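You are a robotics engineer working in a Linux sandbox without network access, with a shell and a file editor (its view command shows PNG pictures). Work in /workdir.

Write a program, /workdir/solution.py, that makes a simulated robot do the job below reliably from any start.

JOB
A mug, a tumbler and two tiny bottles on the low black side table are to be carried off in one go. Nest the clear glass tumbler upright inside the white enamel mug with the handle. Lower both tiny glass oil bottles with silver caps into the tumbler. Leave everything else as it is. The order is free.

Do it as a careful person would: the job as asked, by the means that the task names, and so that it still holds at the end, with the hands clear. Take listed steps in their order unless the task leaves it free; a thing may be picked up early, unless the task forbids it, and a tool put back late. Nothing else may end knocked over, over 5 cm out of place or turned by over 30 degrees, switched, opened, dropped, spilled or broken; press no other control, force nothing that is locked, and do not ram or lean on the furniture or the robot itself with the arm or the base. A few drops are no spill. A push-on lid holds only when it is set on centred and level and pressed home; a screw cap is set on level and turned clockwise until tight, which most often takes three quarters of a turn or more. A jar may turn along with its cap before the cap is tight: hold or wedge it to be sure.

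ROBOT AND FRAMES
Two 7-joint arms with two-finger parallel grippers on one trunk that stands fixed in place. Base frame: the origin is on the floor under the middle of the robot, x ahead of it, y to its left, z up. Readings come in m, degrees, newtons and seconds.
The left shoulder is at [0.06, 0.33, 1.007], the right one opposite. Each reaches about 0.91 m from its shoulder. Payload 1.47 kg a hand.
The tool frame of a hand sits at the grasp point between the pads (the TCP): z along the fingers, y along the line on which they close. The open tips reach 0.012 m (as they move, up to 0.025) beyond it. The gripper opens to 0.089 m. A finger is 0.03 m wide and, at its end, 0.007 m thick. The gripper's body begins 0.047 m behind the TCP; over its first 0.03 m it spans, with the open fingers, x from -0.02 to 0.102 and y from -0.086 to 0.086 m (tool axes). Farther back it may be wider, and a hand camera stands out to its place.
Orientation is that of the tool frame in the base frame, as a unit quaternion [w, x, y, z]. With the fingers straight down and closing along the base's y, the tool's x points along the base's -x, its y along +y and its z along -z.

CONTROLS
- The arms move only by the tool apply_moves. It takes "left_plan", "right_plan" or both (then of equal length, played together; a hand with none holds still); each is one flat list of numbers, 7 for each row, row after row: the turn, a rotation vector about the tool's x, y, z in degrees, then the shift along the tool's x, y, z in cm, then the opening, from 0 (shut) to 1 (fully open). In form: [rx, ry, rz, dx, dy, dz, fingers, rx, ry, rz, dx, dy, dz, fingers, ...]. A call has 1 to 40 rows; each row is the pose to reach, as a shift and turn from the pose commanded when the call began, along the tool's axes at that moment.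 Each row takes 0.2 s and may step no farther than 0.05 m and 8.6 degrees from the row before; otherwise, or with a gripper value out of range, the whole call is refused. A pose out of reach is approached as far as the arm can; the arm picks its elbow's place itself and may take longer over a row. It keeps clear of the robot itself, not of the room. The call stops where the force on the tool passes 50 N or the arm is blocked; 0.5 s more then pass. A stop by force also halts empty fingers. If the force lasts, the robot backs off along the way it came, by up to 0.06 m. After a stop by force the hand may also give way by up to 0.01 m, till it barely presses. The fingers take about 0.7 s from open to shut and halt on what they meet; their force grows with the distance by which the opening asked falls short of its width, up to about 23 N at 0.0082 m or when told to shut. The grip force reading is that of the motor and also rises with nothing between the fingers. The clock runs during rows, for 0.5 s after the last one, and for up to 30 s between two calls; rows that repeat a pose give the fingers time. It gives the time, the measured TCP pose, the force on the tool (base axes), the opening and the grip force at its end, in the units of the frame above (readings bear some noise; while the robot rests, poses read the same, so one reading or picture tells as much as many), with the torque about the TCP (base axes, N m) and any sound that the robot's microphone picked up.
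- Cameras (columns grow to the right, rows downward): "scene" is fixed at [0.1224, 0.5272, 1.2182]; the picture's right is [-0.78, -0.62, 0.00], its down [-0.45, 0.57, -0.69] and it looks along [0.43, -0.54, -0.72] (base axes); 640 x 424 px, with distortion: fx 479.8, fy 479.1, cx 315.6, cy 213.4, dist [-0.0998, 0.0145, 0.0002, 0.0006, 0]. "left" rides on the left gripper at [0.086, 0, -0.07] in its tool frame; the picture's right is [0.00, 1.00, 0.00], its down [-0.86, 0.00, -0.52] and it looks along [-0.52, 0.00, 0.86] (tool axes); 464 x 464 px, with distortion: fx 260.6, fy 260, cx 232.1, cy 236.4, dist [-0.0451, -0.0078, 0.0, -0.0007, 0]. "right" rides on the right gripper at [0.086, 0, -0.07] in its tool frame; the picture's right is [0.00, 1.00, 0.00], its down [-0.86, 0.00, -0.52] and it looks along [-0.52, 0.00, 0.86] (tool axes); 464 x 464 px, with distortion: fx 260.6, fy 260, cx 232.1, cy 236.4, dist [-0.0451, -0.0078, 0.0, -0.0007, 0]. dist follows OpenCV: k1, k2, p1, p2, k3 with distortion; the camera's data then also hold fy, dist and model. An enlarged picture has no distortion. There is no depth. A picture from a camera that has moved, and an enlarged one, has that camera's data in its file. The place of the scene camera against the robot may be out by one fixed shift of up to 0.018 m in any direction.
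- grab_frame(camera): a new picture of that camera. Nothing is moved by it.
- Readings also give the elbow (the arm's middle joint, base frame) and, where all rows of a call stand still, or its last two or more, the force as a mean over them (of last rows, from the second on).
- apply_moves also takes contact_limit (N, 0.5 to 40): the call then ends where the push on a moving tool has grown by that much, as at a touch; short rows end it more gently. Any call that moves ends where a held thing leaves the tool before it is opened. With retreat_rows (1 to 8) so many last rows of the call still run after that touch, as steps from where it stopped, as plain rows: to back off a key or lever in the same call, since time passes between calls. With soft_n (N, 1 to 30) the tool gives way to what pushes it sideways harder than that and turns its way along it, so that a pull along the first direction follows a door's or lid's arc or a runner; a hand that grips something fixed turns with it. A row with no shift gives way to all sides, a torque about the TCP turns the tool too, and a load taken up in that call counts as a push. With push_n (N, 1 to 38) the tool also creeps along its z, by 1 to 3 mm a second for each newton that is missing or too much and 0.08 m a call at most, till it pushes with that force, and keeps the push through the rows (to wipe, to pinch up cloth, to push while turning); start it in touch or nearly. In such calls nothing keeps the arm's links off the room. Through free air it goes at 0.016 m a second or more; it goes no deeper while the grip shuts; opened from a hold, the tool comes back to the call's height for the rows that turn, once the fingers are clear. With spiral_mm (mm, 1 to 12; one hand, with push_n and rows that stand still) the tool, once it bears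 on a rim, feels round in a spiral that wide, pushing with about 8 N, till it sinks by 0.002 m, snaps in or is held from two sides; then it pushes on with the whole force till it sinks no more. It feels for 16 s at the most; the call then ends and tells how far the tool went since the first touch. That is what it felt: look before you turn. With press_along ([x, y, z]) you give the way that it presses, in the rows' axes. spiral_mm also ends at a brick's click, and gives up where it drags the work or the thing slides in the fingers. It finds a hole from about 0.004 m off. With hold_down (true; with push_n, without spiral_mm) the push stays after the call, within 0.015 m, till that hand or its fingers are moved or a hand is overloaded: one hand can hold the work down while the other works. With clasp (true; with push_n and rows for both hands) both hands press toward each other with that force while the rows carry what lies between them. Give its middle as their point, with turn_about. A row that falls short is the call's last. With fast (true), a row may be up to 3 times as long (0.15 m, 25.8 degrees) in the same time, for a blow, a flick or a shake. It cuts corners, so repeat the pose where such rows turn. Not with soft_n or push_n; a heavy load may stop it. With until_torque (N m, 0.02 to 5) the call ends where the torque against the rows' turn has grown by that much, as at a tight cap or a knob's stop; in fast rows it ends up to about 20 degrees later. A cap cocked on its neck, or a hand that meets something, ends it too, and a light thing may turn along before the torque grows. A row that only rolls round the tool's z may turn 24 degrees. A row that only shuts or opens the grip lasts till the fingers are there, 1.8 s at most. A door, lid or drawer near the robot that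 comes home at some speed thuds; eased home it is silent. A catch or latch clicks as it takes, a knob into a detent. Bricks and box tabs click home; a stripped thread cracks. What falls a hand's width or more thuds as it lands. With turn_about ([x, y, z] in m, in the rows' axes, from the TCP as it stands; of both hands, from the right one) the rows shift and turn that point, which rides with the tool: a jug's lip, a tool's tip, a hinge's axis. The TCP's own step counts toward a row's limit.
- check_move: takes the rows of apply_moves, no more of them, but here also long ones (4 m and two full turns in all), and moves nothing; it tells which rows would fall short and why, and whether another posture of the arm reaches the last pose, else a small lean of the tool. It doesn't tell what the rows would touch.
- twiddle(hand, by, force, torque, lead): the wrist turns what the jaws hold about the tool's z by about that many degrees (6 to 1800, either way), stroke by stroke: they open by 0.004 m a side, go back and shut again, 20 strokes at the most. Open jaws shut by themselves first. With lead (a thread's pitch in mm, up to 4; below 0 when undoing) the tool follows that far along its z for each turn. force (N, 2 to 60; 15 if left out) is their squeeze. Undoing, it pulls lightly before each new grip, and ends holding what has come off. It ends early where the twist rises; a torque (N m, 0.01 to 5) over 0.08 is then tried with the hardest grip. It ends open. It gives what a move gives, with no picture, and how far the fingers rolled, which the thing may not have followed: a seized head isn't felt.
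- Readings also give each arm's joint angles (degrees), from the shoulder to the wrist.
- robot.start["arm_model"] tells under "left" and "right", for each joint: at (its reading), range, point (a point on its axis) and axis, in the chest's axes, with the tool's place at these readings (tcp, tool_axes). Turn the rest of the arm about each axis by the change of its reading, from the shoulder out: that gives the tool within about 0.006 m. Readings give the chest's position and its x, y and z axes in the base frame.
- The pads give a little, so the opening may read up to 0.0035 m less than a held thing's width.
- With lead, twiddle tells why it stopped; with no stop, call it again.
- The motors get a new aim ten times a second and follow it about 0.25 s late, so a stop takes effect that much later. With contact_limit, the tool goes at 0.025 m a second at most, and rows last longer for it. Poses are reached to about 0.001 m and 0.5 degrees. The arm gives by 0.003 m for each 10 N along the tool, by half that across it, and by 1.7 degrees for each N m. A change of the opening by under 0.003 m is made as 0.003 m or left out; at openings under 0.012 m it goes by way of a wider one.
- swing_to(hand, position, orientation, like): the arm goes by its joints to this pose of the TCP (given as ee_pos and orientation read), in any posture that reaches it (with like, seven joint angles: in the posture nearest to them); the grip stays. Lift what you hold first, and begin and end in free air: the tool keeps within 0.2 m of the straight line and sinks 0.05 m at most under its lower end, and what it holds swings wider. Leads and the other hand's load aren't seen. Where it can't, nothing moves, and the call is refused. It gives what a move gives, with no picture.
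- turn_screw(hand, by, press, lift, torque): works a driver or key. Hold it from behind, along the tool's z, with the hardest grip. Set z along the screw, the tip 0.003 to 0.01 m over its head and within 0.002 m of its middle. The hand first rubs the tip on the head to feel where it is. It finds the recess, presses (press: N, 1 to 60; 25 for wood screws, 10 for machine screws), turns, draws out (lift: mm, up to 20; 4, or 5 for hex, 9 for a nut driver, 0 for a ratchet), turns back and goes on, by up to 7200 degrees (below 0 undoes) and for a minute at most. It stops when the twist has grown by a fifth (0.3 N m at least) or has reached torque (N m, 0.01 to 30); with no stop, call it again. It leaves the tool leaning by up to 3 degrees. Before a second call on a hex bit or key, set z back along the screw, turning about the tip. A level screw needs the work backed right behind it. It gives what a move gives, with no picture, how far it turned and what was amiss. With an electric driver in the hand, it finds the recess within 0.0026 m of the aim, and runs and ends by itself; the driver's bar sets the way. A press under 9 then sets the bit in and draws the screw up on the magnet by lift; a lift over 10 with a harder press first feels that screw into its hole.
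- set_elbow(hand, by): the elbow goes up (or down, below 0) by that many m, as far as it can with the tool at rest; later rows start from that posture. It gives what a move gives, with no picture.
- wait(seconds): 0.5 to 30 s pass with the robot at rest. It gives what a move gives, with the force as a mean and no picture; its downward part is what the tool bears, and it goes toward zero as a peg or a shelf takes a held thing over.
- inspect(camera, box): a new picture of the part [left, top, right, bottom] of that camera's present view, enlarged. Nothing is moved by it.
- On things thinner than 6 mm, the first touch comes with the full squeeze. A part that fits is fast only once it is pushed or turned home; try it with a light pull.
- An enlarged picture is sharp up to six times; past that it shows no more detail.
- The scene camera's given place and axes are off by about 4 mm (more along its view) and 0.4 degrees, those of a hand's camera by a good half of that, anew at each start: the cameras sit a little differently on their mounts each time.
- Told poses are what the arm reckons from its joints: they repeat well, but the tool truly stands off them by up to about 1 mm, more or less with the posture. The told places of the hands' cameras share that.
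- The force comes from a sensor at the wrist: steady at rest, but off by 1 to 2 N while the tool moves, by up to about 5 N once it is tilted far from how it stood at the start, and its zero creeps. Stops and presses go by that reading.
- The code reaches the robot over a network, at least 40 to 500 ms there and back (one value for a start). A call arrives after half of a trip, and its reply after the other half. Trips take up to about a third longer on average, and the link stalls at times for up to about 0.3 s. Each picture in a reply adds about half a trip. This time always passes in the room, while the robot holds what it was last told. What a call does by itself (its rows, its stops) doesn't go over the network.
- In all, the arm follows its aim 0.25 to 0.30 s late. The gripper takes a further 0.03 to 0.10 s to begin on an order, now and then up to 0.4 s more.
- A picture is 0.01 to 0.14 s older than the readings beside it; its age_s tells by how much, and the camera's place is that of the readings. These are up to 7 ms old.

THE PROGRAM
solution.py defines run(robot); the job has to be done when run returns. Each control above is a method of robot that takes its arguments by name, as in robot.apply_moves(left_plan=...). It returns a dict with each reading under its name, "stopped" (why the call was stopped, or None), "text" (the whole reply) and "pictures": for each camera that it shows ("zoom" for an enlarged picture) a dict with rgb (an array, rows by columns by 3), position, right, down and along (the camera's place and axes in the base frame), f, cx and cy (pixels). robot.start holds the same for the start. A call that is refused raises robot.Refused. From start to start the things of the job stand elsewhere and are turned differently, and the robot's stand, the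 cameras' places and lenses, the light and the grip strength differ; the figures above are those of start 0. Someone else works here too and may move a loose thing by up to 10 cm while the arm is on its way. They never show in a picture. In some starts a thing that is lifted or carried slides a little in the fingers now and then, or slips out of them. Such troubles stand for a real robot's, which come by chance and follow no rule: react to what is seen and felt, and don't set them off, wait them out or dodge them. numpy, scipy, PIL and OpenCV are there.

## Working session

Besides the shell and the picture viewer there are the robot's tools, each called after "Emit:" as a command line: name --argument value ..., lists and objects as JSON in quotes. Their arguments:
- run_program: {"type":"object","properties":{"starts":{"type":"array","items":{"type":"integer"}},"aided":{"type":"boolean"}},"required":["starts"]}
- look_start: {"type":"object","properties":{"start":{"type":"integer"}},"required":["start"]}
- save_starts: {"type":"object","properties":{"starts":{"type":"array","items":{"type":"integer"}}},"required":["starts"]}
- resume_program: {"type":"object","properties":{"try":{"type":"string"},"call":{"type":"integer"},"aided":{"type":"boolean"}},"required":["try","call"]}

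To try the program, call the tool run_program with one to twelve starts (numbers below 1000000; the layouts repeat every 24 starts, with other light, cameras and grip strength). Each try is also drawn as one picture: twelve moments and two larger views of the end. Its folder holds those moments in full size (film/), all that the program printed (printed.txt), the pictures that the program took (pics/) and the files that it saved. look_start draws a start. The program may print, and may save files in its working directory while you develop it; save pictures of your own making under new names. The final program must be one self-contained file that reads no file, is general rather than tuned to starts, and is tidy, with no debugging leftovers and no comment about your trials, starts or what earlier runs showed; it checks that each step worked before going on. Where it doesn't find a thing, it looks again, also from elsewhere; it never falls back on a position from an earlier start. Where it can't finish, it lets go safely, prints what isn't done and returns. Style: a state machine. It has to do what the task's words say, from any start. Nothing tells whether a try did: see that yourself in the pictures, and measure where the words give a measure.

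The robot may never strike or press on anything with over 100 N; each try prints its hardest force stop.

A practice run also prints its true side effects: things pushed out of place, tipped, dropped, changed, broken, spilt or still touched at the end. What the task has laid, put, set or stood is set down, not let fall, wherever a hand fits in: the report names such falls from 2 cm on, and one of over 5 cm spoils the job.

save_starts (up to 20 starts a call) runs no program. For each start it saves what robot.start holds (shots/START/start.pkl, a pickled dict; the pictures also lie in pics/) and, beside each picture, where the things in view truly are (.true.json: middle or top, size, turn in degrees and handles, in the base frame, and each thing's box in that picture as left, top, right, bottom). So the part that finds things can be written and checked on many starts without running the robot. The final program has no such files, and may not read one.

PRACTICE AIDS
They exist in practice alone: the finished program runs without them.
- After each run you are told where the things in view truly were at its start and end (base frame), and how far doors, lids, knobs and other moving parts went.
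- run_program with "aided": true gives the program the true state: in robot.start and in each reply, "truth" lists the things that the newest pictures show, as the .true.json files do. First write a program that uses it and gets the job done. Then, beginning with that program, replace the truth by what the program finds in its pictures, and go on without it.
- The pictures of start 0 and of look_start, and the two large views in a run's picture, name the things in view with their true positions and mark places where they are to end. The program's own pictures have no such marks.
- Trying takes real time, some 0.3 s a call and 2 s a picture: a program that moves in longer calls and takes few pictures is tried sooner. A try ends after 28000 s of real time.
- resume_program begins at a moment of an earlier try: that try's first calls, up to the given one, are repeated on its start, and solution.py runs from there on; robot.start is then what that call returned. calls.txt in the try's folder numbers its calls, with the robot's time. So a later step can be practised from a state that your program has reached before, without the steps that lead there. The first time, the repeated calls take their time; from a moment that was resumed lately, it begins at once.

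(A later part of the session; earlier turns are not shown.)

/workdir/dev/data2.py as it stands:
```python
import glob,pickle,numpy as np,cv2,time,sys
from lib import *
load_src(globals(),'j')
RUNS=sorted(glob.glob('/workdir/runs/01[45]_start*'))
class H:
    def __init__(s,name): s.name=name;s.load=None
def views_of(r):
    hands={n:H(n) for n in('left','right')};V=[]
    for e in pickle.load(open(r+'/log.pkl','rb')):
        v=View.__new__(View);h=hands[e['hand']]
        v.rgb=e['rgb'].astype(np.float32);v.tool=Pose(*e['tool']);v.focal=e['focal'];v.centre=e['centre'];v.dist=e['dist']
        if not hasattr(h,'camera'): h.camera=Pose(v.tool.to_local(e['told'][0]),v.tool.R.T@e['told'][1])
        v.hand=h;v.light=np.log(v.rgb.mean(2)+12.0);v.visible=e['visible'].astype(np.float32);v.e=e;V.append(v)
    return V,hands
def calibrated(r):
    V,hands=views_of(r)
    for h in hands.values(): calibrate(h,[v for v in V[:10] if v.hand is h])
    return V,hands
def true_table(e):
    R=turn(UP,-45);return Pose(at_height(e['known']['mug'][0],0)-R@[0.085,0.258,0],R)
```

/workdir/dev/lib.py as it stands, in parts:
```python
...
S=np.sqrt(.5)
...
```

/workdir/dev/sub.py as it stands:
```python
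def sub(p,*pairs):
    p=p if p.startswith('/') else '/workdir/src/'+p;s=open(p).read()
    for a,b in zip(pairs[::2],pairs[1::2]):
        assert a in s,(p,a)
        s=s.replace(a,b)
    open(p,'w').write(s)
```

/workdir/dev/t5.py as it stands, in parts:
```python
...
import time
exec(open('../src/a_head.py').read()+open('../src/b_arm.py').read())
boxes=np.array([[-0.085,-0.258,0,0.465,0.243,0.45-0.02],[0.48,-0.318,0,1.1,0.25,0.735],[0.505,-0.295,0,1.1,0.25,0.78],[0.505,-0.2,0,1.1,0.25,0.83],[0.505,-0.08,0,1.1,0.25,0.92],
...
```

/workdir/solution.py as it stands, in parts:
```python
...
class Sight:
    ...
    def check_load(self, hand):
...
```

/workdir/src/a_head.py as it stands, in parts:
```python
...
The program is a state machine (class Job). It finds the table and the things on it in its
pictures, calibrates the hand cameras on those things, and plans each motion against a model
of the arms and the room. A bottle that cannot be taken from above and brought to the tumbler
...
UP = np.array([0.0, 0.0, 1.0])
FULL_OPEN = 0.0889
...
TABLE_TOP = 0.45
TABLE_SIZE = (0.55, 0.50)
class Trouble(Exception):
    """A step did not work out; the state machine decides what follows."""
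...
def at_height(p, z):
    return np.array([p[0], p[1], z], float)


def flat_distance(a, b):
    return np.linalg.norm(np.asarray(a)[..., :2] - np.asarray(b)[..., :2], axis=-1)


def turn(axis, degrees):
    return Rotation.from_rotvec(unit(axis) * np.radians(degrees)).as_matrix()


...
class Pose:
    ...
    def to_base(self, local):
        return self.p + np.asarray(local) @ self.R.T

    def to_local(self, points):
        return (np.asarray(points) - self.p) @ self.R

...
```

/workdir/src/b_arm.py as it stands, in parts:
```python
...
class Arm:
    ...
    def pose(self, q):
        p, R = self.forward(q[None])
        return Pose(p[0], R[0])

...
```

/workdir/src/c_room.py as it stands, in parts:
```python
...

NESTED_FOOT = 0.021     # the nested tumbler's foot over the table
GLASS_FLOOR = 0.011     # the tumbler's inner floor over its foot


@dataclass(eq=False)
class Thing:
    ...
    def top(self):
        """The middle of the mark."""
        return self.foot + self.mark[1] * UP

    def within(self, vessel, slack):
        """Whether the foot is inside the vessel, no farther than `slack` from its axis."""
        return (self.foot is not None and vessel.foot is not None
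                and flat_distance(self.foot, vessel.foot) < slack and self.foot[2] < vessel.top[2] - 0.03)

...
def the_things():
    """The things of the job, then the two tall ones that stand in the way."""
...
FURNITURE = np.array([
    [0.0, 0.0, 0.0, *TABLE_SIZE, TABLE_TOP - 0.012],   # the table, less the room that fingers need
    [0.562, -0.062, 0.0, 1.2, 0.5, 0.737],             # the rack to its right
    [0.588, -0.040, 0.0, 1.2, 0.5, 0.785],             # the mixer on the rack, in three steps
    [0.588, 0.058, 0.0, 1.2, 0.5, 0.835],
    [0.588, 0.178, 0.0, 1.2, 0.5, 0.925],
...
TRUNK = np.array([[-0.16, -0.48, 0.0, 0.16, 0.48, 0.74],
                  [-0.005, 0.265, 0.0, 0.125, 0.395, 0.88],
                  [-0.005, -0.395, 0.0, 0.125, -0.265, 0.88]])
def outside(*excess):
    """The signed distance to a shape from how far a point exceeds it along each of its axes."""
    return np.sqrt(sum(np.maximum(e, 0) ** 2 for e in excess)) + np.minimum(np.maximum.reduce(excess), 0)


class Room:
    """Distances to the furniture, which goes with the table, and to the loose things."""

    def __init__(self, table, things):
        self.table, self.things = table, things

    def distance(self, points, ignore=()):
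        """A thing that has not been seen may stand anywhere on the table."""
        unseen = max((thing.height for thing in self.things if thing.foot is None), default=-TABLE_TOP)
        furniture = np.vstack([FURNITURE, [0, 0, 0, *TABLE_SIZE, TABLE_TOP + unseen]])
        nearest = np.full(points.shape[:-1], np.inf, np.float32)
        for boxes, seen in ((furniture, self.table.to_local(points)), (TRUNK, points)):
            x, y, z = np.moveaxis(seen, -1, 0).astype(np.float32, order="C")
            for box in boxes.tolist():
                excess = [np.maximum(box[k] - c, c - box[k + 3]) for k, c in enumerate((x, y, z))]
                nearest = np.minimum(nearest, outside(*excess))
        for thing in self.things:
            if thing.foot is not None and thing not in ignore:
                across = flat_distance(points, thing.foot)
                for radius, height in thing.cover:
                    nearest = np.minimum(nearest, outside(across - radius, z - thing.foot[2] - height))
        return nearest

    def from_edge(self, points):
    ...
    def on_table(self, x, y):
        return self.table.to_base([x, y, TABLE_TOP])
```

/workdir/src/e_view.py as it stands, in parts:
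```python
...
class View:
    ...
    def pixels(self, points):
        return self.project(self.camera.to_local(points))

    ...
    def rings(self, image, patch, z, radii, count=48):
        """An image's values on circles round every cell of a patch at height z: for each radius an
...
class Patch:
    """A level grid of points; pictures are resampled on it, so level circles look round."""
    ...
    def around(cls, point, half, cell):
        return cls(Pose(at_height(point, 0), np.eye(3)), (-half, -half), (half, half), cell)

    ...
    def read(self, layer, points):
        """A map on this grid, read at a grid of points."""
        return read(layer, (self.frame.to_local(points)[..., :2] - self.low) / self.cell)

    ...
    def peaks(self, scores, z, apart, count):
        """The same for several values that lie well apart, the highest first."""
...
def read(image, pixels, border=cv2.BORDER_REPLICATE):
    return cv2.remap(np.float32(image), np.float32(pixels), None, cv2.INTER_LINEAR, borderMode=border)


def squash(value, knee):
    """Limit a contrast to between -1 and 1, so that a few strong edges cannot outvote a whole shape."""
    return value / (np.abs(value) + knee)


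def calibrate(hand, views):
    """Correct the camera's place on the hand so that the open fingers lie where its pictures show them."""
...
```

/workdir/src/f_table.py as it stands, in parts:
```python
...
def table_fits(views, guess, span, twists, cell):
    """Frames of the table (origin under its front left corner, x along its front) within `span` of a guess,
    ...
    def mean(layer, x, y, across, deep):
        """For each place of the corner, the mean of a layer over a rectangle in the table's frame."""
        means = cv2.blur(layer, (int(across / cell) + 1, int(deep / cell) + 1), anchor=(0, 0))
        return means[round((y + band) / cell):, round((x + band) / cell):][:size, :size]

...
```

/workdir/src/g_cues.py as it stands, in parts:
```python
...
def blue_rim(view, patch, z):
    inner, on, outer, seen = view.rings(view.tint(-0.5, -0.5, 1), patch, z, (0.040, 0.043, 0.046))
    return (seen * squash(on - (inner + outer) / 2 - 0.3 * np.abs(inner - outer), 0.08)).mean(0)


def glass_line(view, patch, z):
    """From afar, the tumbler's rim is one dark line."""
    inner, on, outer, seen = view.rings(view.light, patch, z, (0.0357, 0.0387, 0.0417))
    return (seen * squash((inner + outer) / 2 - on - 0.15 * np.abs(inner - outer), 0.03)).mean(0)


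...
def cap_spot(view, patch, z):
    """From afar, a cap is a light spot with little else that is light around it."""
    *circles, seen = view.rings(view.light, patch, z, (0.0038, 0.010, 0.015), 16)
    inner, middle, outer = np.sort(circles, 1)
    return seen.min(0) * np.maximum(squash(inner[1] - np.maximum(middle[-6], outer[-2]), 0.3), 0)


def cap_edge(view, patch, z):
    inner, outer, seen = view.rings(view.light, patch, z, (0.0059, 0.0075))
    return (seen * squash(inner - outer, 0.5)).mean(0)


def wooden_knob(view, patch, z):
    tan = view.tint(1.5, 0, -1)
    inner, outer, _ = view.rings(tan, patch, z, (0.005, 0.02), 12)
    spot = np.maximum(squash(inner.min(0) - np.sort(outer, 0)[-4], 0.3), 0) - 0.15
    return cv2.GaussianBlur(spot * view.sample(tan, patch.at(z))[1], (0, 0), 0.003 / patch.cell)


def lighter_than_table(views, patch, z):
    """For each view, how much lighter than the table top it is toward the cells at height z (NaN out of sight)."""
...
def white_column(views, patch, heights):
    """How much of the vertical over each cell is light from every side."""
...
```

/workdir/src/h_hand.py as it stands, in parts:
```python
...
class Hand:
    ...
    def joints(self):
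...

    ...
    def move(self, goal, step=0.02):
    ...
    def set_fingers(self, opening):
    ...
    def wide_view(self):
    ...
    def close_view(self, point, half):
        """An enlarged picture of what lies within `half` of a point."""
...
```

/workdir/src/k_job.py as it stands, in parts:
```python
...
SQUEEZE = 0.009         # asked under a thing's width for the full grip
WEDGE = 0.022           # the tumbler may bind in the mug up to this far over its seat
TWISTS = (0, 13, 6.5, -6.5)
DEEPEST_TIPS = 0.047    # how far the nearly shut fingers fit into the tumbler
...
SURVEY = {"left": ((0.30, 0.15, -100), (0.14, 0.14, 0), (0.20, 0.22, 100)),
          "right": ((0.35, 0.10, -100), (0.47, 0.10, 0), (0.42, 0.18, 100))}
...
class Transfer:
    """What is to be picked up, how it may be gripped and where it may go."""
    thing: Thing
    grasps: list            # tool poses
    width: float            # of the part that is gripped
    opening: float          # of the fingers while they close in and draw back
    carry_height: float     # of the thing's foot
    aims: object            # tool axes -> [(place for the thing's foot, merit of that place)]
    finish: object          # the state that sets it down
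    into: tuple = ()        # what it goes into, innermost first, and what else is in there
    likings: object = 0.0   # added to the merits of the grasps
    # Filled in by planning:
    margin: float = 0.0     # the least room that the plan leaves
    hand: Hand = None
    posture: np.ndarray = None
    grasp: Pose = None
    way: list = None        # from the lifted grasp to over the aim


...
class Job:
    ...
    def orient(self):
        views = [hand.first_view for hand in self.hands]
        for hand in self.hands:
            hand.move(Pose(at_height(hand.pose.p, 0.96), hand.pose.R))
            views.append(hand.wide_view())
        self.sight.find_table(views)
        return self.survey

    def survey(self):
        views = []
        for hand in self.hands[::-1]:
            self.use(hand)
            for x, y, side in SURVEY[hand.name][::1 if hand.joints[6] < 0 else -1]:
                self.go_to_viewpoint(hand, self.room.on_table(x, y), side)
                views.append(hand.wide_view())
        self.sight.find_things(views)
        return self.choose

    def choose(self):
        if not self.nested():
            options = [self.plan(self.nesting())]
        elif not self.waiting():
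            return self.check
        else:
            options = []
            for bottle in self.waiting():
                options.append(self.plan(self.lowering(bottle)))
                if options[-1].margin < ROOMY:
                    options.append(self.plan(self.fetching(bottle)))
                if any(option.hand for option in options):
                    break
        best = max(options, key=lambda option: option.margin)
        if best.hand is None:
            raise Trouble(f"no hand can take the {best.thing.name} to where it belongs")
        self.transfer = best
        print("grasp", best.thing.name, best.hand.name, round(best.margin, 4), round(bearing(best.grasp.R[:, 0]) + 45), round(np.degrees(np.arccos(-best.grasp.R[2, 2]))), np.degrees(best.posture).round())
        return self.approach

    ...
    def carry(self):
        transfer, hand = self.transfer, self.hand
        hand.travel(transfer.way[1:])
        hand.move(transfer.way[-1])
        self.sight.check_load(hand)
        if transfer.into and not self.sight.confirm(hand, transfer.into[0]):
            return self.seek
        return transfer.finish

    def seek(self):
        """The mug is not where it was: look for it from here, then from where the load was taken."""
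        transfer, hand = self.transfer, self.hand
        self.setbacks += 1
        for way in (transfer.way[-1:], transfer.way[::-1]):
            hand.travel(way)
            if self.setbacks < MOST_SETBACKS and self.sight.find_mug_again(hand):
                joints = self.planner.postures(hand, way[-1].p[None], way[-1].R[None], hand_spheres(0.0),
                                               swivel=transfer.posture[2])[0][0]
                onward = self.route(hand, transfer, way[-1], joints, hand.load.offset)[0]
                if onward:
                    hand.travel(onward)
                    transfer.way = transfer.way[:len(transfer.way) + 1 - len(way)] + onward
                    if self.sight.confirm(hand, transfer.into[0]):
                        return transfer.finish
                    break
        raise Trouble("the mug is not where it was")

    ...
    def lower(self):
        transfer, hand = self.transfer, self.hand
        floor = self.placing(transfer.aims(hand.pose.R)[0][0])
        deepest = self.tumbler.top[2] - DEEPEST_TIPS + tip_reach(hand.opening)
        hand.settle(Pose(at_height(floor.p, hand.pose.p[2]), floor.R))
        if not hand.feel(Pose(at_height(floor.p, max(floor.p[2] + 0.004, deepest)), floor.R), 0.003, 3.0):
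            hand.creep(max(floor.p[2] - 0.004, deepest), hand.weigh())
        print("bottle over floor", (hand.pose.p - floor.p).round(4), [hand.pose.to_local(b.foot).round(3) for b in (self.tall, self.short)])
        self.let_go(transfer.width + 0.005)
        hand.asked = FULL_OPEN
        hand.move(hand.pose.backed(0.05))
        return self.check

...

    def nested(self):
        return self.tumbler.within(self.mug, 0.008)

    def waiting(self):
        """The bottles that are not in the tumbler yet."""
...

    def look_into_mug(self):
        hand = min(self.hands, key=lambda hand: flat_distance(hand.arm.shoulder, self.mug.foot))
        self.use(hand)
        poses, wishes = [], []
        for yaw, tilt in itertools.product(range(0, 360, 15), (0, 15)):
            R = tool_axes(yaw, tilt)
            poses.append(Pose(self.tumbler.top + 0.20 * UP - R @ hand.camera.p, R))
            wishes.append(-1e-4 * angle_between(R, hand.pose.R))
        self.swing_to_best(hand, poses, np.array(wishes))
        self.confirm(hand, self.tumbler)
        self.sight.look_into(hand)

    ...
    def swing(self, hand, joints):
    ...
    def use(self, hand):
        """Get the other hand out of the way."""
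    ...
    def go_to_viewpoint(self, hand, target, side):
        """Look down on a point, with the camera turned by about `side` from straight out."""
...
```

```bash
cd /workdir/dev; grep -l "0.0306" ../runs/01[345]*/printed.txt; cat > u5.py <<'E'
from data2 import *
ims=[]
for r in RUNS:
    V,hands=calibrated(r)
    for v in V:
        e=v.e
        if e['kind']!='into': continue
        t=e['known']['tumbler'][0];P=Patch.around(t,0.03,0.0004);o=r[-7:];im=np.uint8(v.rgb[...,::-1]).copy()
        for n,h in(('tall bottle',0.05),('short bottle',0.028)):
            c,tilt,_=e['known'][n];ins=flat_distance(c,t)<0.04;z=t[2]+0.011+h
            m=np.where(flat_distance(P.flat,t)<0.027,cap_edge(v,P,z),-1);pk=P.peaks(m,z,0.012,2)
            o+=f" | {n[:2]} in={ins:d} tilt {tilt} "+' '.join(f"{s:.2f}@{1000*flat_distance(p,c):.0f}" for s,p in pk)
            if ins: cv2.drawMarker(im,tuple(v.pixels(c+h*UP).round().astype(int)),(0,0,255),0,12)
        print(o);ims.append(cv2.resize(im,(250,250),interpolation=cv2.INTER_AREA))
cv2.imwrite('t.jpg',np.vstack([np.hstack(ims[i:i+6]) for i in(0,6,12,18)]))
E
python3 u5.py
```

```text
../runs/015_start11/printed.txt
_start0 | ta in=1 tilt 2 0.38@2 0.13@29 | sh in=0 tilt 0 0.31@450 0.13@475
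_start0 | ta in=1 tilt 2 0.59@35 0.38@2 | sh in=1 tilt 2 0.40@2 0.31@36
start21 | ta in=1 tilt 0 0.41@1 0.19@18 | sh in=0 tilt 0 0.33@451 0.18@467
start21 | ta in=1 tilt 0 0.62@34 0.41@1 | sh in=1 tilt 0 0.45@1 0.34@36
_start3 | ta in=1 tilt 0 0.43@1 0.12@18 | sh in=0 tilt 0 0.35@451 0.11@467
_start3 | ta in=1 tilt 0 0.62@33 0.43@2 | sh in=1 tilt 0 0.46@1 0.35@37
_start9 | ta in=1 tilt 0 0.47@1 0.13@18 | sh in=0 tilt 0 0.36@446 0.13@462
_start9 | ta in=1 tilt 0 0.63@34 0.48@1 | sh in=1 tilt 0 0.48@0 0.35@37
start10 | ta in=1 tilt 0 0.45@1 0.16@18 | sh in=0 tilt 0 0.34@471 0.17@457
start10 | ta in=1 tilt 0 0.66@32 0.43@1 | sh in=1 tilt 0 0.48@1 0.33@37
start11 | ta in=1 tilt 0 0.39@0 0.18@17 | sh in=0 tilt 0 0.32@471 0.17@474
start11 | ta in=1 tilt 0 0.60@29 0.39@1 | sh in=1 tilt 0 0.41@2 0.32@35
start14 | ta in=1 tilt 0 0.41@1 0.15@17 | sh in=0 tilt 0 0.33@451 0.15@467
start14 | ta in=1 tilt 0 0.63@33 0.41@0 | sh in=1 tilt 0 0.46@1 0.33@37
start19 | ta in=1 tilt 0 0.43@1 0.16@17 | sh in=0 tilt 0 0.35@472 0.18@460
start19 | ta in=1 tilt 0 0.62@32 0.43@2 | sh in=1 tilt 0 0.41@1 0.35@38
_start2 | ta in=1 tilt 0 0.46@1 0.14@17 | sh in=0 tilt 0 0.35@446 0.14@431
_start2 | ta in=1 tilt 0 0.65@33 0.46@2 | sh in=1 tilt 0 0.50@1 0.35@34
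start23 | ta in=1 tilt 0 0.43@1 0.13@35 | sh in=0 tilt 0 0.34@445 0.14@476
start23 | ta in=1 tilt 0 0.63@33 0.44@1 | sh in=1 tilt 0 0.47@2 0.34@34
_start4 | ta in=1 tilt 0 0.45@1 0.15@35 | sh in=0 tilt 0 0.35@444 0.15@478
_start4 | ta in=1 tilt 0 0.64@34 0.46@0 | sh in=1 tilt 0 0.51@1 0.34@39
_start6 | ta in=1 tilt 0 0.38@1 0.14@18 | sh in=0 tilt 0 0.32@472 0.13@461
_start6 | ta in=1 tilt 0 0.61@31 0.40@2 | sh in=1 tilt 0 0.41@1 0.33@38
```

View /workdir/dev/t.jpg

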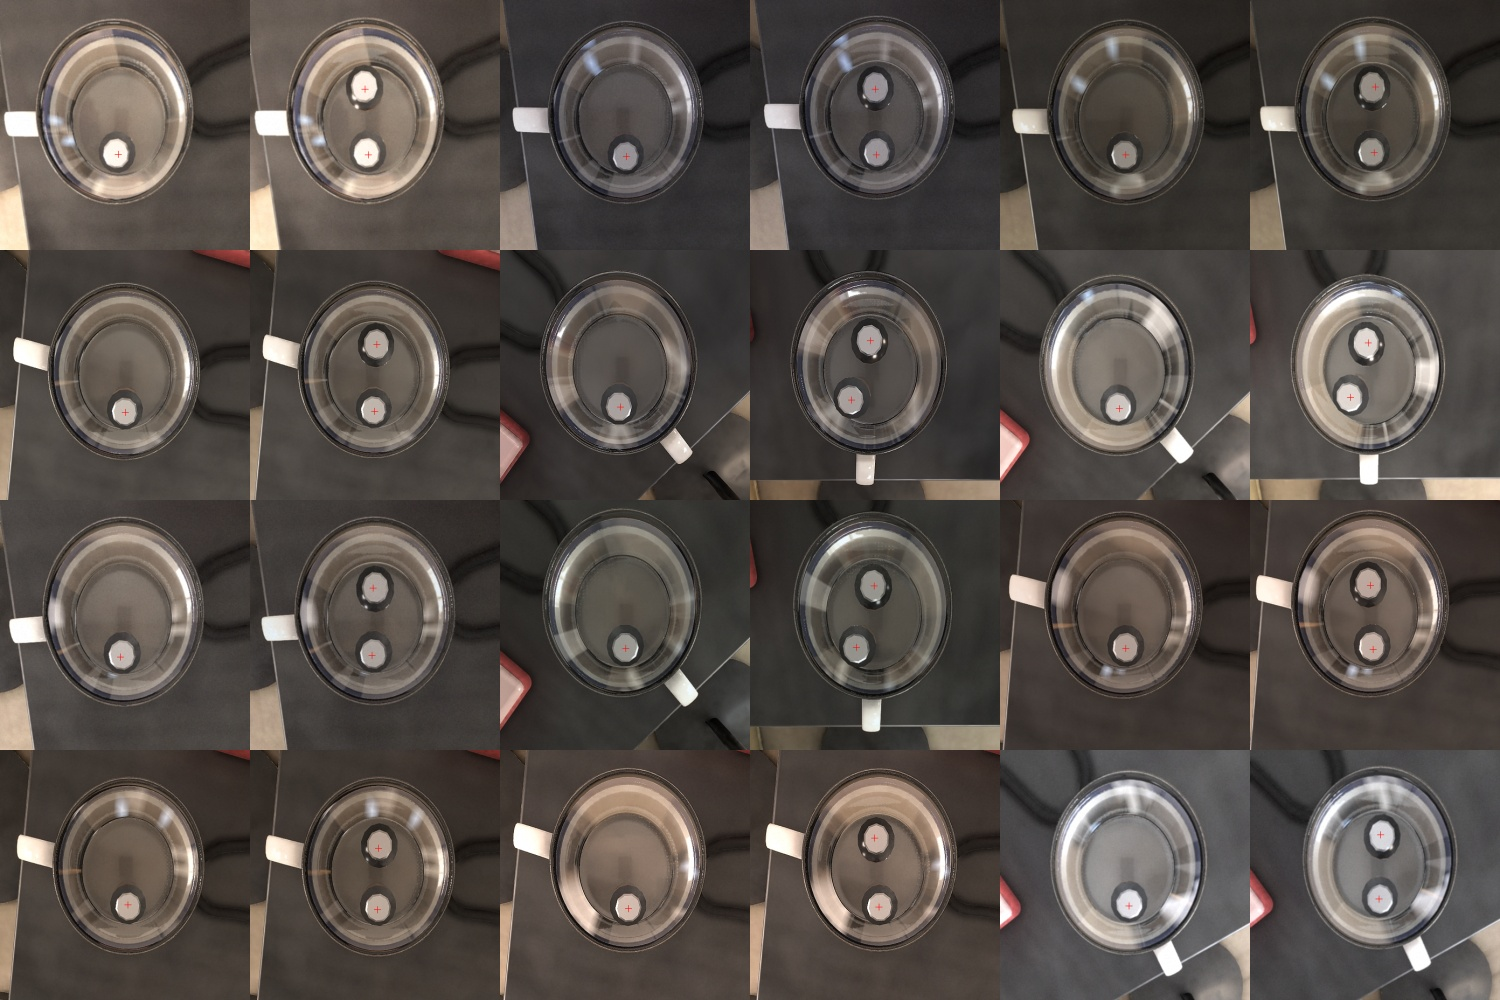

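```bash
cd /workdir/dev; cat > u6.py <<'E'
from data2 import *
D=[calibrated(r)[0] for r in RUNS]
def val(a,b,c,q): return (a+c)/2-b-q*np.abs(a-c)
VAR={'base':((0.0357,0.0387,0.0417),lambda a,b,c:squash(val(a,b,c,.15),0.03)),
'q0':((0.0357,0.0387,0.0417),lambda a,b,c:squash(val(a,b,c,0),0.03)),
'narrow':((0.0365,0.0387,0.0409),lambda a,b,c:squash(val(a,b,c,.15),0.02)),
'r38':((0.035,0.038,0.041),lambda a,b,c:squash(val(a,b,c,.15),0.03)),
'r395':((0.0365,0.0395,0.0425),lambda a,b,c:squash(val(a,b,c,.15),0.03)),
'abs':((0.0357,0.0387,0.0417),lambda a,b,c:squash(np.maximum(np.abs((a+c)/2-b)-0.25*np.abs(a-c),0),0.04)),
}
R={}
for V in D:
    T=true_table(V[9].e);kn=V[9].e['known'];P=Patch(T,(0,0),(0.55,0.30),0.00125);z=0.542
    d=flat_distance(P.flat,kn['tumbler'][0]);oth=(d>0.015)&(flat_distance(P.flat,kn['mug'][0])>0.075)
    for k,(rad,f) in VAR.items():
        maps=[]
        for v in V[2:10]:
            *c,s=v.rings(v.light,P,z,rad);m=(s*f(*c)).mean(0);maps.append(m)
        maps=np.array(maps);hp=np.array([m-cv2.GaussianBlur(m,(0,0),5) for m in maps])
        dil=lambda M,n:np.array([cv2.dilate(m,np.ones((n,n),np.uint8)) for m in M])
        for lab,m in(('sum',maps[2:].sum(0)),('sum8',maps.sum(0)),('hp',hp[2:].sum(0)),('dil',dil(maps[2:],3).sum(0)),('hpdil',dil(hp[2:],3).sum(0)),('hpdil8',dil(hp,3).sum(0)),('hpdil2',(np.maximum(dil(hp,3),0)**2).sum(0))):
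            R.setdefault((k,lab),[]).append((m[d<0.005].max(),m[oth].max()))
for k,a in R.items():
    a=np.array(a);print(k,'true min %.2f false max %.2f'%(a[:,0].min(),a[:,1].max()),np.sort(a[:,0]/a[:,1])[:5].round(1))
E
time python3 u6.py
```

```text
('base', 'sum') true min 0.70 false max 0.55 [2.1 2.2 2.7 2.7 2.9]
('base', 'sum8') true min 0.62 false max 0.49 [3.4 3.8 4.5 4.6 5.3]
('base', 'hp') true min 1.46 false max 0.94 [1.9 2.  2.  2.3 2.5]
('base', 'dil') true min 1.25 false max 0.83 [1.7 2.  2.8 3.4 3.7]
('base', 'hpdil') true min 2.09 false max 1.26 [1.7 2.1 2.4 2.6 2.6]
('base', 'hpdil8') true min 2.32 false max 1.77 [1.5 2.2 2.5 2.8 3. ]
('base', 'hpdil2') true min 0.80 false max 0.49 [2.4 4.  5.9 5.9 6.5]
('q0', 'sum') true min 1.33 false max 1.15 [1.5 1.5 1.8 1.8 2.2]
('q0', 'sum8') true min 2.11 false max 1.37 [1.5 1.9 2.  2.1 2.3]
('q0', 'hp') true min 1.55 false max 0.96 [2.1 2.1 2.2 2.2 2.5]
('q0', 'dil') true min 2.21 false max 1.48 [1.6 1.6 2.  2.2 2.5]
('q0', 'hpdil') true min 2.21 false max 1.25 [1.8 2.1 2.4 2.5 2.6]
('q0', 'hpdil8') true min 2.58 false max 1.78 [1.6 2.2 2.8 2.8 2.8]
('q0', 'hpdil2') true min 0.94 false max 0.51 [2.7 4.2 6.3 6.6 7.1]
('narrow', 'sum') true min 0.32 false max 0.41 [1.4 2.1 3.1 3.3 4.5]
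('narrow', 'sum8') true min 0.11 false max 0.22 [ 1.5  4.1  6.4  8.4 14.4]
('narrow', 'hp') true min 1.25 false max 0.90 [1.5 1.8 2.  2.1 2.3]
('narrow', 'dil') true min 0.88 false max 0.63 [1.8 2.7 3.8 4.2 4.3]
('narrow', 'hpdil') true min 1.94 false max 1.26 [1.6 2.2 2.7 2.7 2.8]
('narrow', 'hpdil8') true min 2.17 false max 1.68 [1.4 2.2 2.6 2.8 3.1]
('narrow', 'hpdil2') true min 0.70 false max 0.49 [2.1 4.7 5.9 6.1 7.4]
('r38', 'sum') true min 0.08 false max 0.50 [0.2 1.5 1.6 1.9 2.5]
('r38', 'sum8') true min 0.02 false max 0.42 [0.1 0.1 2.2 3.7 3.8]
('r38', 'hp') true min 0.83 false max 1.03 [1.1 1.6 1.8 1.9 2. ]
('r38', 'dil') true min 0.64 false max 0.89 [0.8 1.4 2.3 2.9 2.9]
('r38', 'hpdil') true min 1.39 false max 1.42 [1.3 1.5 2.1 2.2 2.3]
('r38', 'hpdil8') true min 1.73 false max 1.97 [1.3 1.3 2.1 2.4 2.4]
('r38', 'hpdil2') true min 0.50 false max 0.59 [1.5 1.9 3.8 3.9 4.1]
('r395', 'sum') true min 0.93 false max 0.58 [2.3 2.4 2.8 3.7 3.7]
('r395', 'sum8') true min 1.18 false max 0.52 [3.5 3.8 5.6 6.3 6.6]
('r395', 'hp') true min 1.66 false max 1.05 [1.9 2.3 2.5 2.6 2.7]
('r395', 'dil') true min 1.61 false max 0.81 [2.1 2.6 3.2 3.4 3.6]
('r395', 'hpdil') true min 2.42 false max 1.27 [1.9 2.5 2.5 2.6 2.7]
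('r395', 'hpdil8') true min 2.84 false max 1.60 [1.8 2.7 2.8 2.9 2.9]
('r395', 'hpdil2') true min 1.10 false max 0.41 [3.1 6.1 7.2 7.3 7.4]
('abs', 'sum') true min 2.33 false max 2.64 [1.1 1.1 1.2 1.3 1.3]
('abs', 'sum8') true min 2.89 false max 3.21 [1.1 1.2 1.2 1.3 1.3]
('abs', 'hp') true min 0.69 false max 0.46 [1.7 1.9 2.3 2.3 2.6]
('abs', 'dil') true min 2.62 false max 2.77 [1.1 1.2 1.3 1.3 1.4]
('abs', 'hpdil') true min 0.89 false max 0.59 [1.7 1.8 2.  2.2 2.3]
('abs', 'hpdil8') true min 1.00 false max 0.76 [1.6 1.8 2.1 2.2 2.6]
('abs', 'hpdil2') true min 0.16 false max 0.09 [2.7 3.  4.  4.1 5.8]
real	0m26.144s
user	0m24.469s
sys	0m2.714s
```

```bash
cd /workdir/dev; cat > /workdir/src/j_sight.py <<'E'
# ---------------------------------------------------------------- keeping track of the things

class Sight:
    """Keeps the room up to date from the pictures that the hands take."""

    def __init__(self, hands, room):
        self.hands, self.room = hands, room
        self.mug, self.tumbler, *self.bottles, self.tube, self.massager = room.things
        self.first_views = []       # of the table, until the first survey takes them over
        self.bare = None            # a patch and, on it, the distance to anything that lies on the table

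    def find_table(self, views):
        self.first_views += views
        within_reach = Pose(np.array([0.3, 0.15, 0.0]), turn(UP, -45))
        fits = table_fits(self.first_views, within_reach, 0.4, np.linspace(-30, 30, 51), 0.004)
        best, table = fits[0]
        rival = next(fit for fit, frame in fits if flat_distance(frame.p, table.p) > 0.06)
        if best < max(0.45, 1.12 * rival):
            raise Trouble("the table cannot be made out")
        self.room.table = table

    def find_things(self, views):
        if self.first_views:
            views = self.first_views + views
            for hand in self.hands:
                calibrate(hand, [view for view in views if view.hand is hand])
            self.room.table = table_fits(views, self.room.table, 0.03, np.linspace(-3, 3, 25), 0.0015)[0][1]
            self.first_views = []
        fine, coarse = (Patch(self.room.table, (0, 0), (TABLE_SIZE[0], 0.33), cell) for cell in (0.00125, 0.003))
        self.find_obstacles(views, coarse)
        self.find_vessels(views, fine)
        self.find_bottles(views, fine)
        needed = [thing for thing in self.room.things if thing not in self.bottles or not self.nested()]
        missing = [thing.name for thing in needed if thing.foot is None]
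        if missing:
            raise Trouble("not seen: " + ", ".join(missing))

    def find_obstacles(self, views, patch):
        column = white_column(views, patch, TABLE_TOP + np.linspace(0.02, 0.14, 5))
        knob = sum(wooden_knob(view, patch, TABLE_TOP + self.massager.mark[1]) for view in views)
        for thing, scores, least in ((self.tube, column, 0.62), (self.massager, knob, 0.9)):
            score, foot = patch.best(scores, TABLE_TOP)
            if score > least:
                thing.foot = foot
        cluttered = (lighter_than_table(views, patch, TABLE_TOP + 0.005) < 0.35).mean(0) < 0.15
        self.bare = patch, ndimage.distance_transform_edt(~cluttered) * patch.cell

    def find_vessels(self, views, patch):
        mug, tumbler = self.mug, self.tumbler
        score, foot = patch.best(sum(blue_rim(view, patch, TABLE_TOP + mug.mark[1]) for view in views), TABLE_TOP)
        if score < 0.2:
            raise Trouble("not seen: mug")
        self.move_mug(foot)
        rims = sum(glass_line(view, patch, TABLE_TOP + tumbler.mark[1]) for view in views)
        found = [patch.best(rims * (flat_distance(patch.flat, foot) > 0.075), TABLE_TOP)]
        axis = Patch.around(foot, 0.004, patch.cell)
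        for z in TABLE_TOP + NESTED_FEET:
            found.append(axis.best(sum(glass_line(view, axis, z + tumbler.mark[1]) for view in views) - 0.3, z))
        score, foot = max(found, key=lambda pair: pair[0])
        tumbler.foot = foot if score > 0.5 else None

    def find_bottles(self, views, patch):
        """A cap also shows, more weakly, at the height of the other one, so the strongest go first."""
        free = (self.room.from_furniture(patch.flat) > 0.005) & (flat_distance(patch.flat, self.mug.foot) > 0.08)
        found = []
        for bottle in self.bottles:
            spots = sum(cap_spot(view, patch, TABLE_TOP + bottle.mark[1]) for view in views)
            found += [(*peak, bottle) for peak in patch.peaks(spots * free, TABLE_TOP, 0.02, 2)]
            if not bottle.within(self.tumbler, 0.035):
                bottle.foot = None
        taken = {}
        for score, foot, bottle in sorted(found, key=lambda entry: -entry[0]):
            if score > 1.3 and bottle not in taken and all(flat_distance(foot, other) > 0.02 for other in taken.values()):
                taken[bottle] = bottle.foot = foot

    def nested(self):
        return self.tumbler.within(self.mug, 0.008)

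    def move_mug(self, foot):
        """What is in the mug goes with it."""
        for thing in (self.tumbler, *self.bottles):
            if thing.within(self.mug, 0.035):
                thing.foot = thing.foot + foot - self.mug.foot
        self.mug.foot = foot

    def confirm(self, hand, thing):
        """Take a close look at a thing and correct its place. Tells whether it is about where it was."""
        view = hand.close_view(thing.top, thing.mark[0] + 0.025)
        patch = Patch.around(thing.foot, 0.013, 0.0004)
        cue, least = {self.mug: (blue_rim, 0.3), self.tumbler: (glass_edges, 0.2)}.get(thing, (cap_edge, 0.25))
        heights = TABLE_TOP + NESTED_FEET if thing is self.tumbler and self.nested() else [TABLE_TOP]
        maps = np.array([cue(view, patch, z + thing.mark[1]) for z in heights])
        level = maps.max((1, 2)).argmax()
        score, foot = patch.best(maps[level] - np.median(maps), heights[level])
        if score < least or flat_distance(foot, thing.foot) > 0.012:
            return False
        thing.foot = foot
        return True

    def find_mug_again(self, hand):
        patch = Patch.around(self.mug.foot, 0.13, 0.00125)
        score, foot = patch.best(blue_rim(hand.wide_view(), patch, self.mug.top[2]), TABLE_TOP)
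        if score > 0.14:
            self.move_mug(foot)
        return score > 0.14

    def look_into(self, hand):
        """From straight above, find the caps of the bottles that are or may be in the tumbler."""
        floor = self.tumbler.foot[2] + GLASS_FLOOR
        patch = Patch.around(self.tumbler.foot, 0.027, 0.0004)
        scores = cap_edge(hand.close_view(self.tumbler.top, 0.05), patch, floor + 0.04)
        scores *= flat_distance(patch.flat, self.tumbler.foot) < 0.027
        caps = [foot for score, foot in patch.peaks(scores, floor, 0.015, 2) if score > 0.24]
        inside = [bottle for bottle in self.bottles if bottle.within(self.tumbler, 0.035)]
        for bottle in inside + [bottle for bottle in self.bottles if bottle.foot is None]:
            if not caps:
                raise Trouble(f"the {bottle.name} is not seen in the tumbler")
            caps.sort(key=lambda foot: flat_distance(foot, bottle.foot) if bottle in inside else 0)
            bottle.foot = caps.pop(0)

    def bare_around(self, spots):
        """The distances from spots on the table to anything that lay there at the last survey."""
        patch, distance = self.bare
        return patch.read(distance, spots[None])[0]


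E
PYTHONPATH=. python3 - <<'E'
from sub import sub
sub('g_cues.py','(0.0357, 0.0387, 0.0417)','(0.0367, 0.0397, 0.0427)')
sub('c_room.py','''NESTED_FOOT = 0.021     # the nested tumbler's foot over the table
''','''NESTED_FOOT = 0.021     # the nested tumbler's foot over the table
WEDGE = 0.022           # it may bind in the mug up to this far over that seat
NESTED_FEET = NESTED_FOOT + np.linspace(0, WEDGE, 12)
''',
'''class Room:
''','''def from_boxes(points, boxes):
    x, y, z = np.moveaxis(points, -1, 0).astype(np.float32, order="C")
    nearest = np.inf
    for box in boxes.tolist():
        excess = [np.maximum(box[k] - c, c - box[k + 3]) for k, c in enumerate((x, y, z))]
        nearest = np.minimum(nearest, outside(*excess))
    return nearest


class Room:
''',
'''        """A thing that has not been seen may stand anywhere on the table."""
        unseen = max((thing.height for thing in self.things if thing.foot is None), default=-TABLE_TOP)
        furniture = np.vstack([FURNITURE, [0, 0, 0, *TABLE_SIZE, TABLE_TOP + unseen]])
        nearest = np.full(points.shape[:-1], np.inf, np.float32)
        for boxes, seen in ((furniture, self.table.to_local(points)), (TRUNK, points)):
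            x, y, z = np.moveaxis(seen, -1, 0).astype(np.float32, order="C")
            for box in boxes.tolist():
                excess = [np.maximum(box[k] - c, c - box[k + 3]) for k, c in enumerate((x, y, z))]
                nearest = np.minimum(nearest, outside(*excess))
''','''        """A large thing that has not been seen may stand anywhere on the table."""
        unseen = [[0, 0, 0, *TABLE_SIZE, TABLE_TOP + thing.height] for thing in self.things
                  if thing.foot is None and not isinstance(thing, Bottle)]
        nearest = np.minimum(from_boxes(self.table.to_local(points), np.vstack([FURNITURE, *unseen])),
                             from_boxes(points, TRUNK))
''',
'''outside(across - radius, z - thing.foot[2] - height))
        return nearest
''','''outside(across - radius, points[..., 2] - thing.foot[2] - height))
        return nearest

    def from_furniture(self, points):
        """How far places on the table are from the fixed things on and beside it."""
        return from_boxes(self.table.to_local(points), FURNITURE[1:])
''')
sub('k_job.py','''WEDGE = 0.022           # the tumbler may bind in the mug up to this far over its seat
''','',
'''            hand.move(Pose(at_height(hand.pose.p, 0.96), hand.pose.R))
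            views.append(hand.wide_view())
        self.sight.find_table(views)
''','''            hand.move(Pose(at_height(hand.pose.p, 0.96), hand.pose.R))
            views.append(hand.wide_view())
            hand.swing(hand.joints - np.copysign(np.radians(160 - 50 * self.setbacks % 150), hand.joints[6]) * np.eye(7)[6])
            views.append(hand.wide_view())
        self.sight.find_table(views)
''',
'''        views = [hand.first_view for hand in self.hands]
''','''        views = []
''',
'''            self.use(hand)
            for x, y, side in SURVEY[hand.name][::1 if hand.joints[6] < 0 else -1]:
                self.go_to_viewpoint(hand, self.room.on_table(x, y), side)
                views.append(hand.wide_view())
        self.sight.find_things(views)
        return self.choose
''','''            self.use(hand)
            hand.set_fingers(FULL_OPEN)
            for x, y, side in SURVEY[hand.name][::1 if hand.joints[6] < 0 else -1]:
                self.go_to_viewpoint(hand, self.room.on_table(x, y), side + (0, 0, 35, -35)[self.setbacks % 4])
                views.append(hand.wide_view())
        self.sight.find_things(views)
        return self.check if self.sight.nested() else self.choose
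''',
'''        hand.move(transfer.way[-1])
        self.sight.check_load(hand)
        if transfer.into and not self.sight.confirm(hand, transfer.into[0]):
            return self.seek
        return transfer.finish
''','''        hand.move(transfer.way[-1])
        return transfer.finish if self.aim_confirmed() else self.seek
''',
'''                    if self.sight.confirm(hand, transfer.into[0]):
''','''                    if self.aim_confirmed():
''',
'''    def nested(self):
        return self.tumbler.within(self.mug, 0.008)

''','',
'''    def look_into_mug(self):
''','''    def aim_confirmed(self):
        """Whether the vessels that the load goes into are where they were."""
        return all(self.sight.confirm(self.hand, vessel) for vessel in (self.mug, self.tumbler)
                   if vessel in self.transfer.into)

    def look_into_mug(self):
''',
'self.nested()','self.sight.nested()',
'''    into: tuple = ()        # what it goes into, innermost first, and what else is in there''','''    into: tuple = ()        # what it goes into, and what else is in there''',
'max(floor.p[2] + 0.004, deepest)','max(floor.p[2] + 0.006, deepest)',
'max(floor.p[2] - 0.004, deepest)','max(floor.p[2] - 0.005, deepest)')
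sub('j_sight.py','self.first_views = []       # of the table, until the first survey takes them over','self.first_views = [hand.first_view for hand in hands]      # kept until the first survey')
sub('a_head.py','calibrates the hand cameras on those things','calibrates the hand cameras on the fingers')
E
cat > u7.py <<'E'
from data2 import *
for r in RUNS:
    V,hands=views_of(r);kn=V[9].e['known'];t=time.time()
    for h,v in zip(hands.values(),V): h.first_view=v
    room=Room(None,the_things());S=Sight(list(hands.values()),room)
    S.find_table(V[2:4]+V[8:9]);S.find_things(V[4:8]+V[9:10]);T=true_table(V[9].e)
    kn=dict(kn,tube=[T.to_base([.35,.098,.45])],massager=[T.to_base([.496,.213,.45])])
    sp=np.array([room.on_table(*p) for p in((.127,.118),(.127,.16),(.25,.1),(.3,.18))])
    print(r[-7:],*[f"{t.name[:5]} {(1000*(t.foot-kn[t.name][0])).round().astype(int)}" for t in room.things],S.bare_around(sp).round(3),round(time.time()-t,1))
E
python3 u7.py
```

```text
_start0 mug [-1  2  0] tumbl [4 0 0] tall  [-4  1  0] short [-2  1  0] tube [-1  0  0] massa [-4  1  0] [0.003 0.019 0.056 0.028] 3.6
start21 mug [-1  0  0] tumbl [1 0 0] tall  [0 0 0] short [-2  0  0] tube [ 1 -1  0] massa [-1  0  0] [0.005 0.019 0.041 0.071] 3.3
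_start3 mug [-1  1  0] tumbl [-1  0  0] tall  [ 0 -1  0] short [-1 -2  0] tube [-1  0  0] massa [-1 -2  0] [0.002 0.022 0.055 0.072] 3.0
_start9 mug [0 0 0] tumbl [2 0 0] tall  [0 1 0] short [-4  0  0] tube [1 0 0] massa [-4 -2  0] [0.003 0.022 0.074 0.072] 3.1
start10 mug [-1 -1  0] tumbl [ 2 -1  0] tall  [-2  0  0] short [-3 -2  0] tube [-1  3  0] massa [1 0 0] [0.003 0.022 0.076 0.074] 3.2
start11 mug [-1  0  0] tumbl [0 1 0] tall  [-2  0  0] short [-2  1  0] tube [1 1 0] massa [1 0 0] [0.004 0.022 0.048 0.074] 3.2
start14 mug [-2  1  0] tumbl [1 0 0] tall  [0 0 0] short [-2  0  0] tube [-2  1  0] massa [-2  1  0] [0.004 0.016 0.008 0.049] 3.1
start19 mug [0 0 0] tumbl [ 1 -1  0] tall  [-1  1  0] short [0 0 0] tube [0 2 0] massa [0 1 0] [0.004 0.019 0.027 0.068] 3.2
_start2 mug [-2  0  0] tumbl [ 1 -3  0] tall  [-1  0  0] short [-2  0  0] tube [ 0 -2  0] massa [-2 -1  0] [0.005 0.019 0.022 0.051] 3.1
start23 mug [-1  1  0] tumbl [1 0 0] tall  [-2  1  0] short [-3  1  0] tube [-1  0  0] massa [-3  1  0] [0.004 0.016 0.    0.071] 3.2
_start4 mug [-1  1  0] tumbl [1 0 0] tall  [-2  3  0] short [0 2 0] tube [ 1 -1  0] massa [-3 -1  0] [0.004 0.019 0.052 0.07 ] 3.1
_start6 mug [1 1 0] tumbl [1 0 0] tall  [ 1 -1  0] short [-1 -2  0] tube [0 0 0] massa [ 0 -1  0] [0.003 0.016 0.052 0.07 ] 3.1
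```

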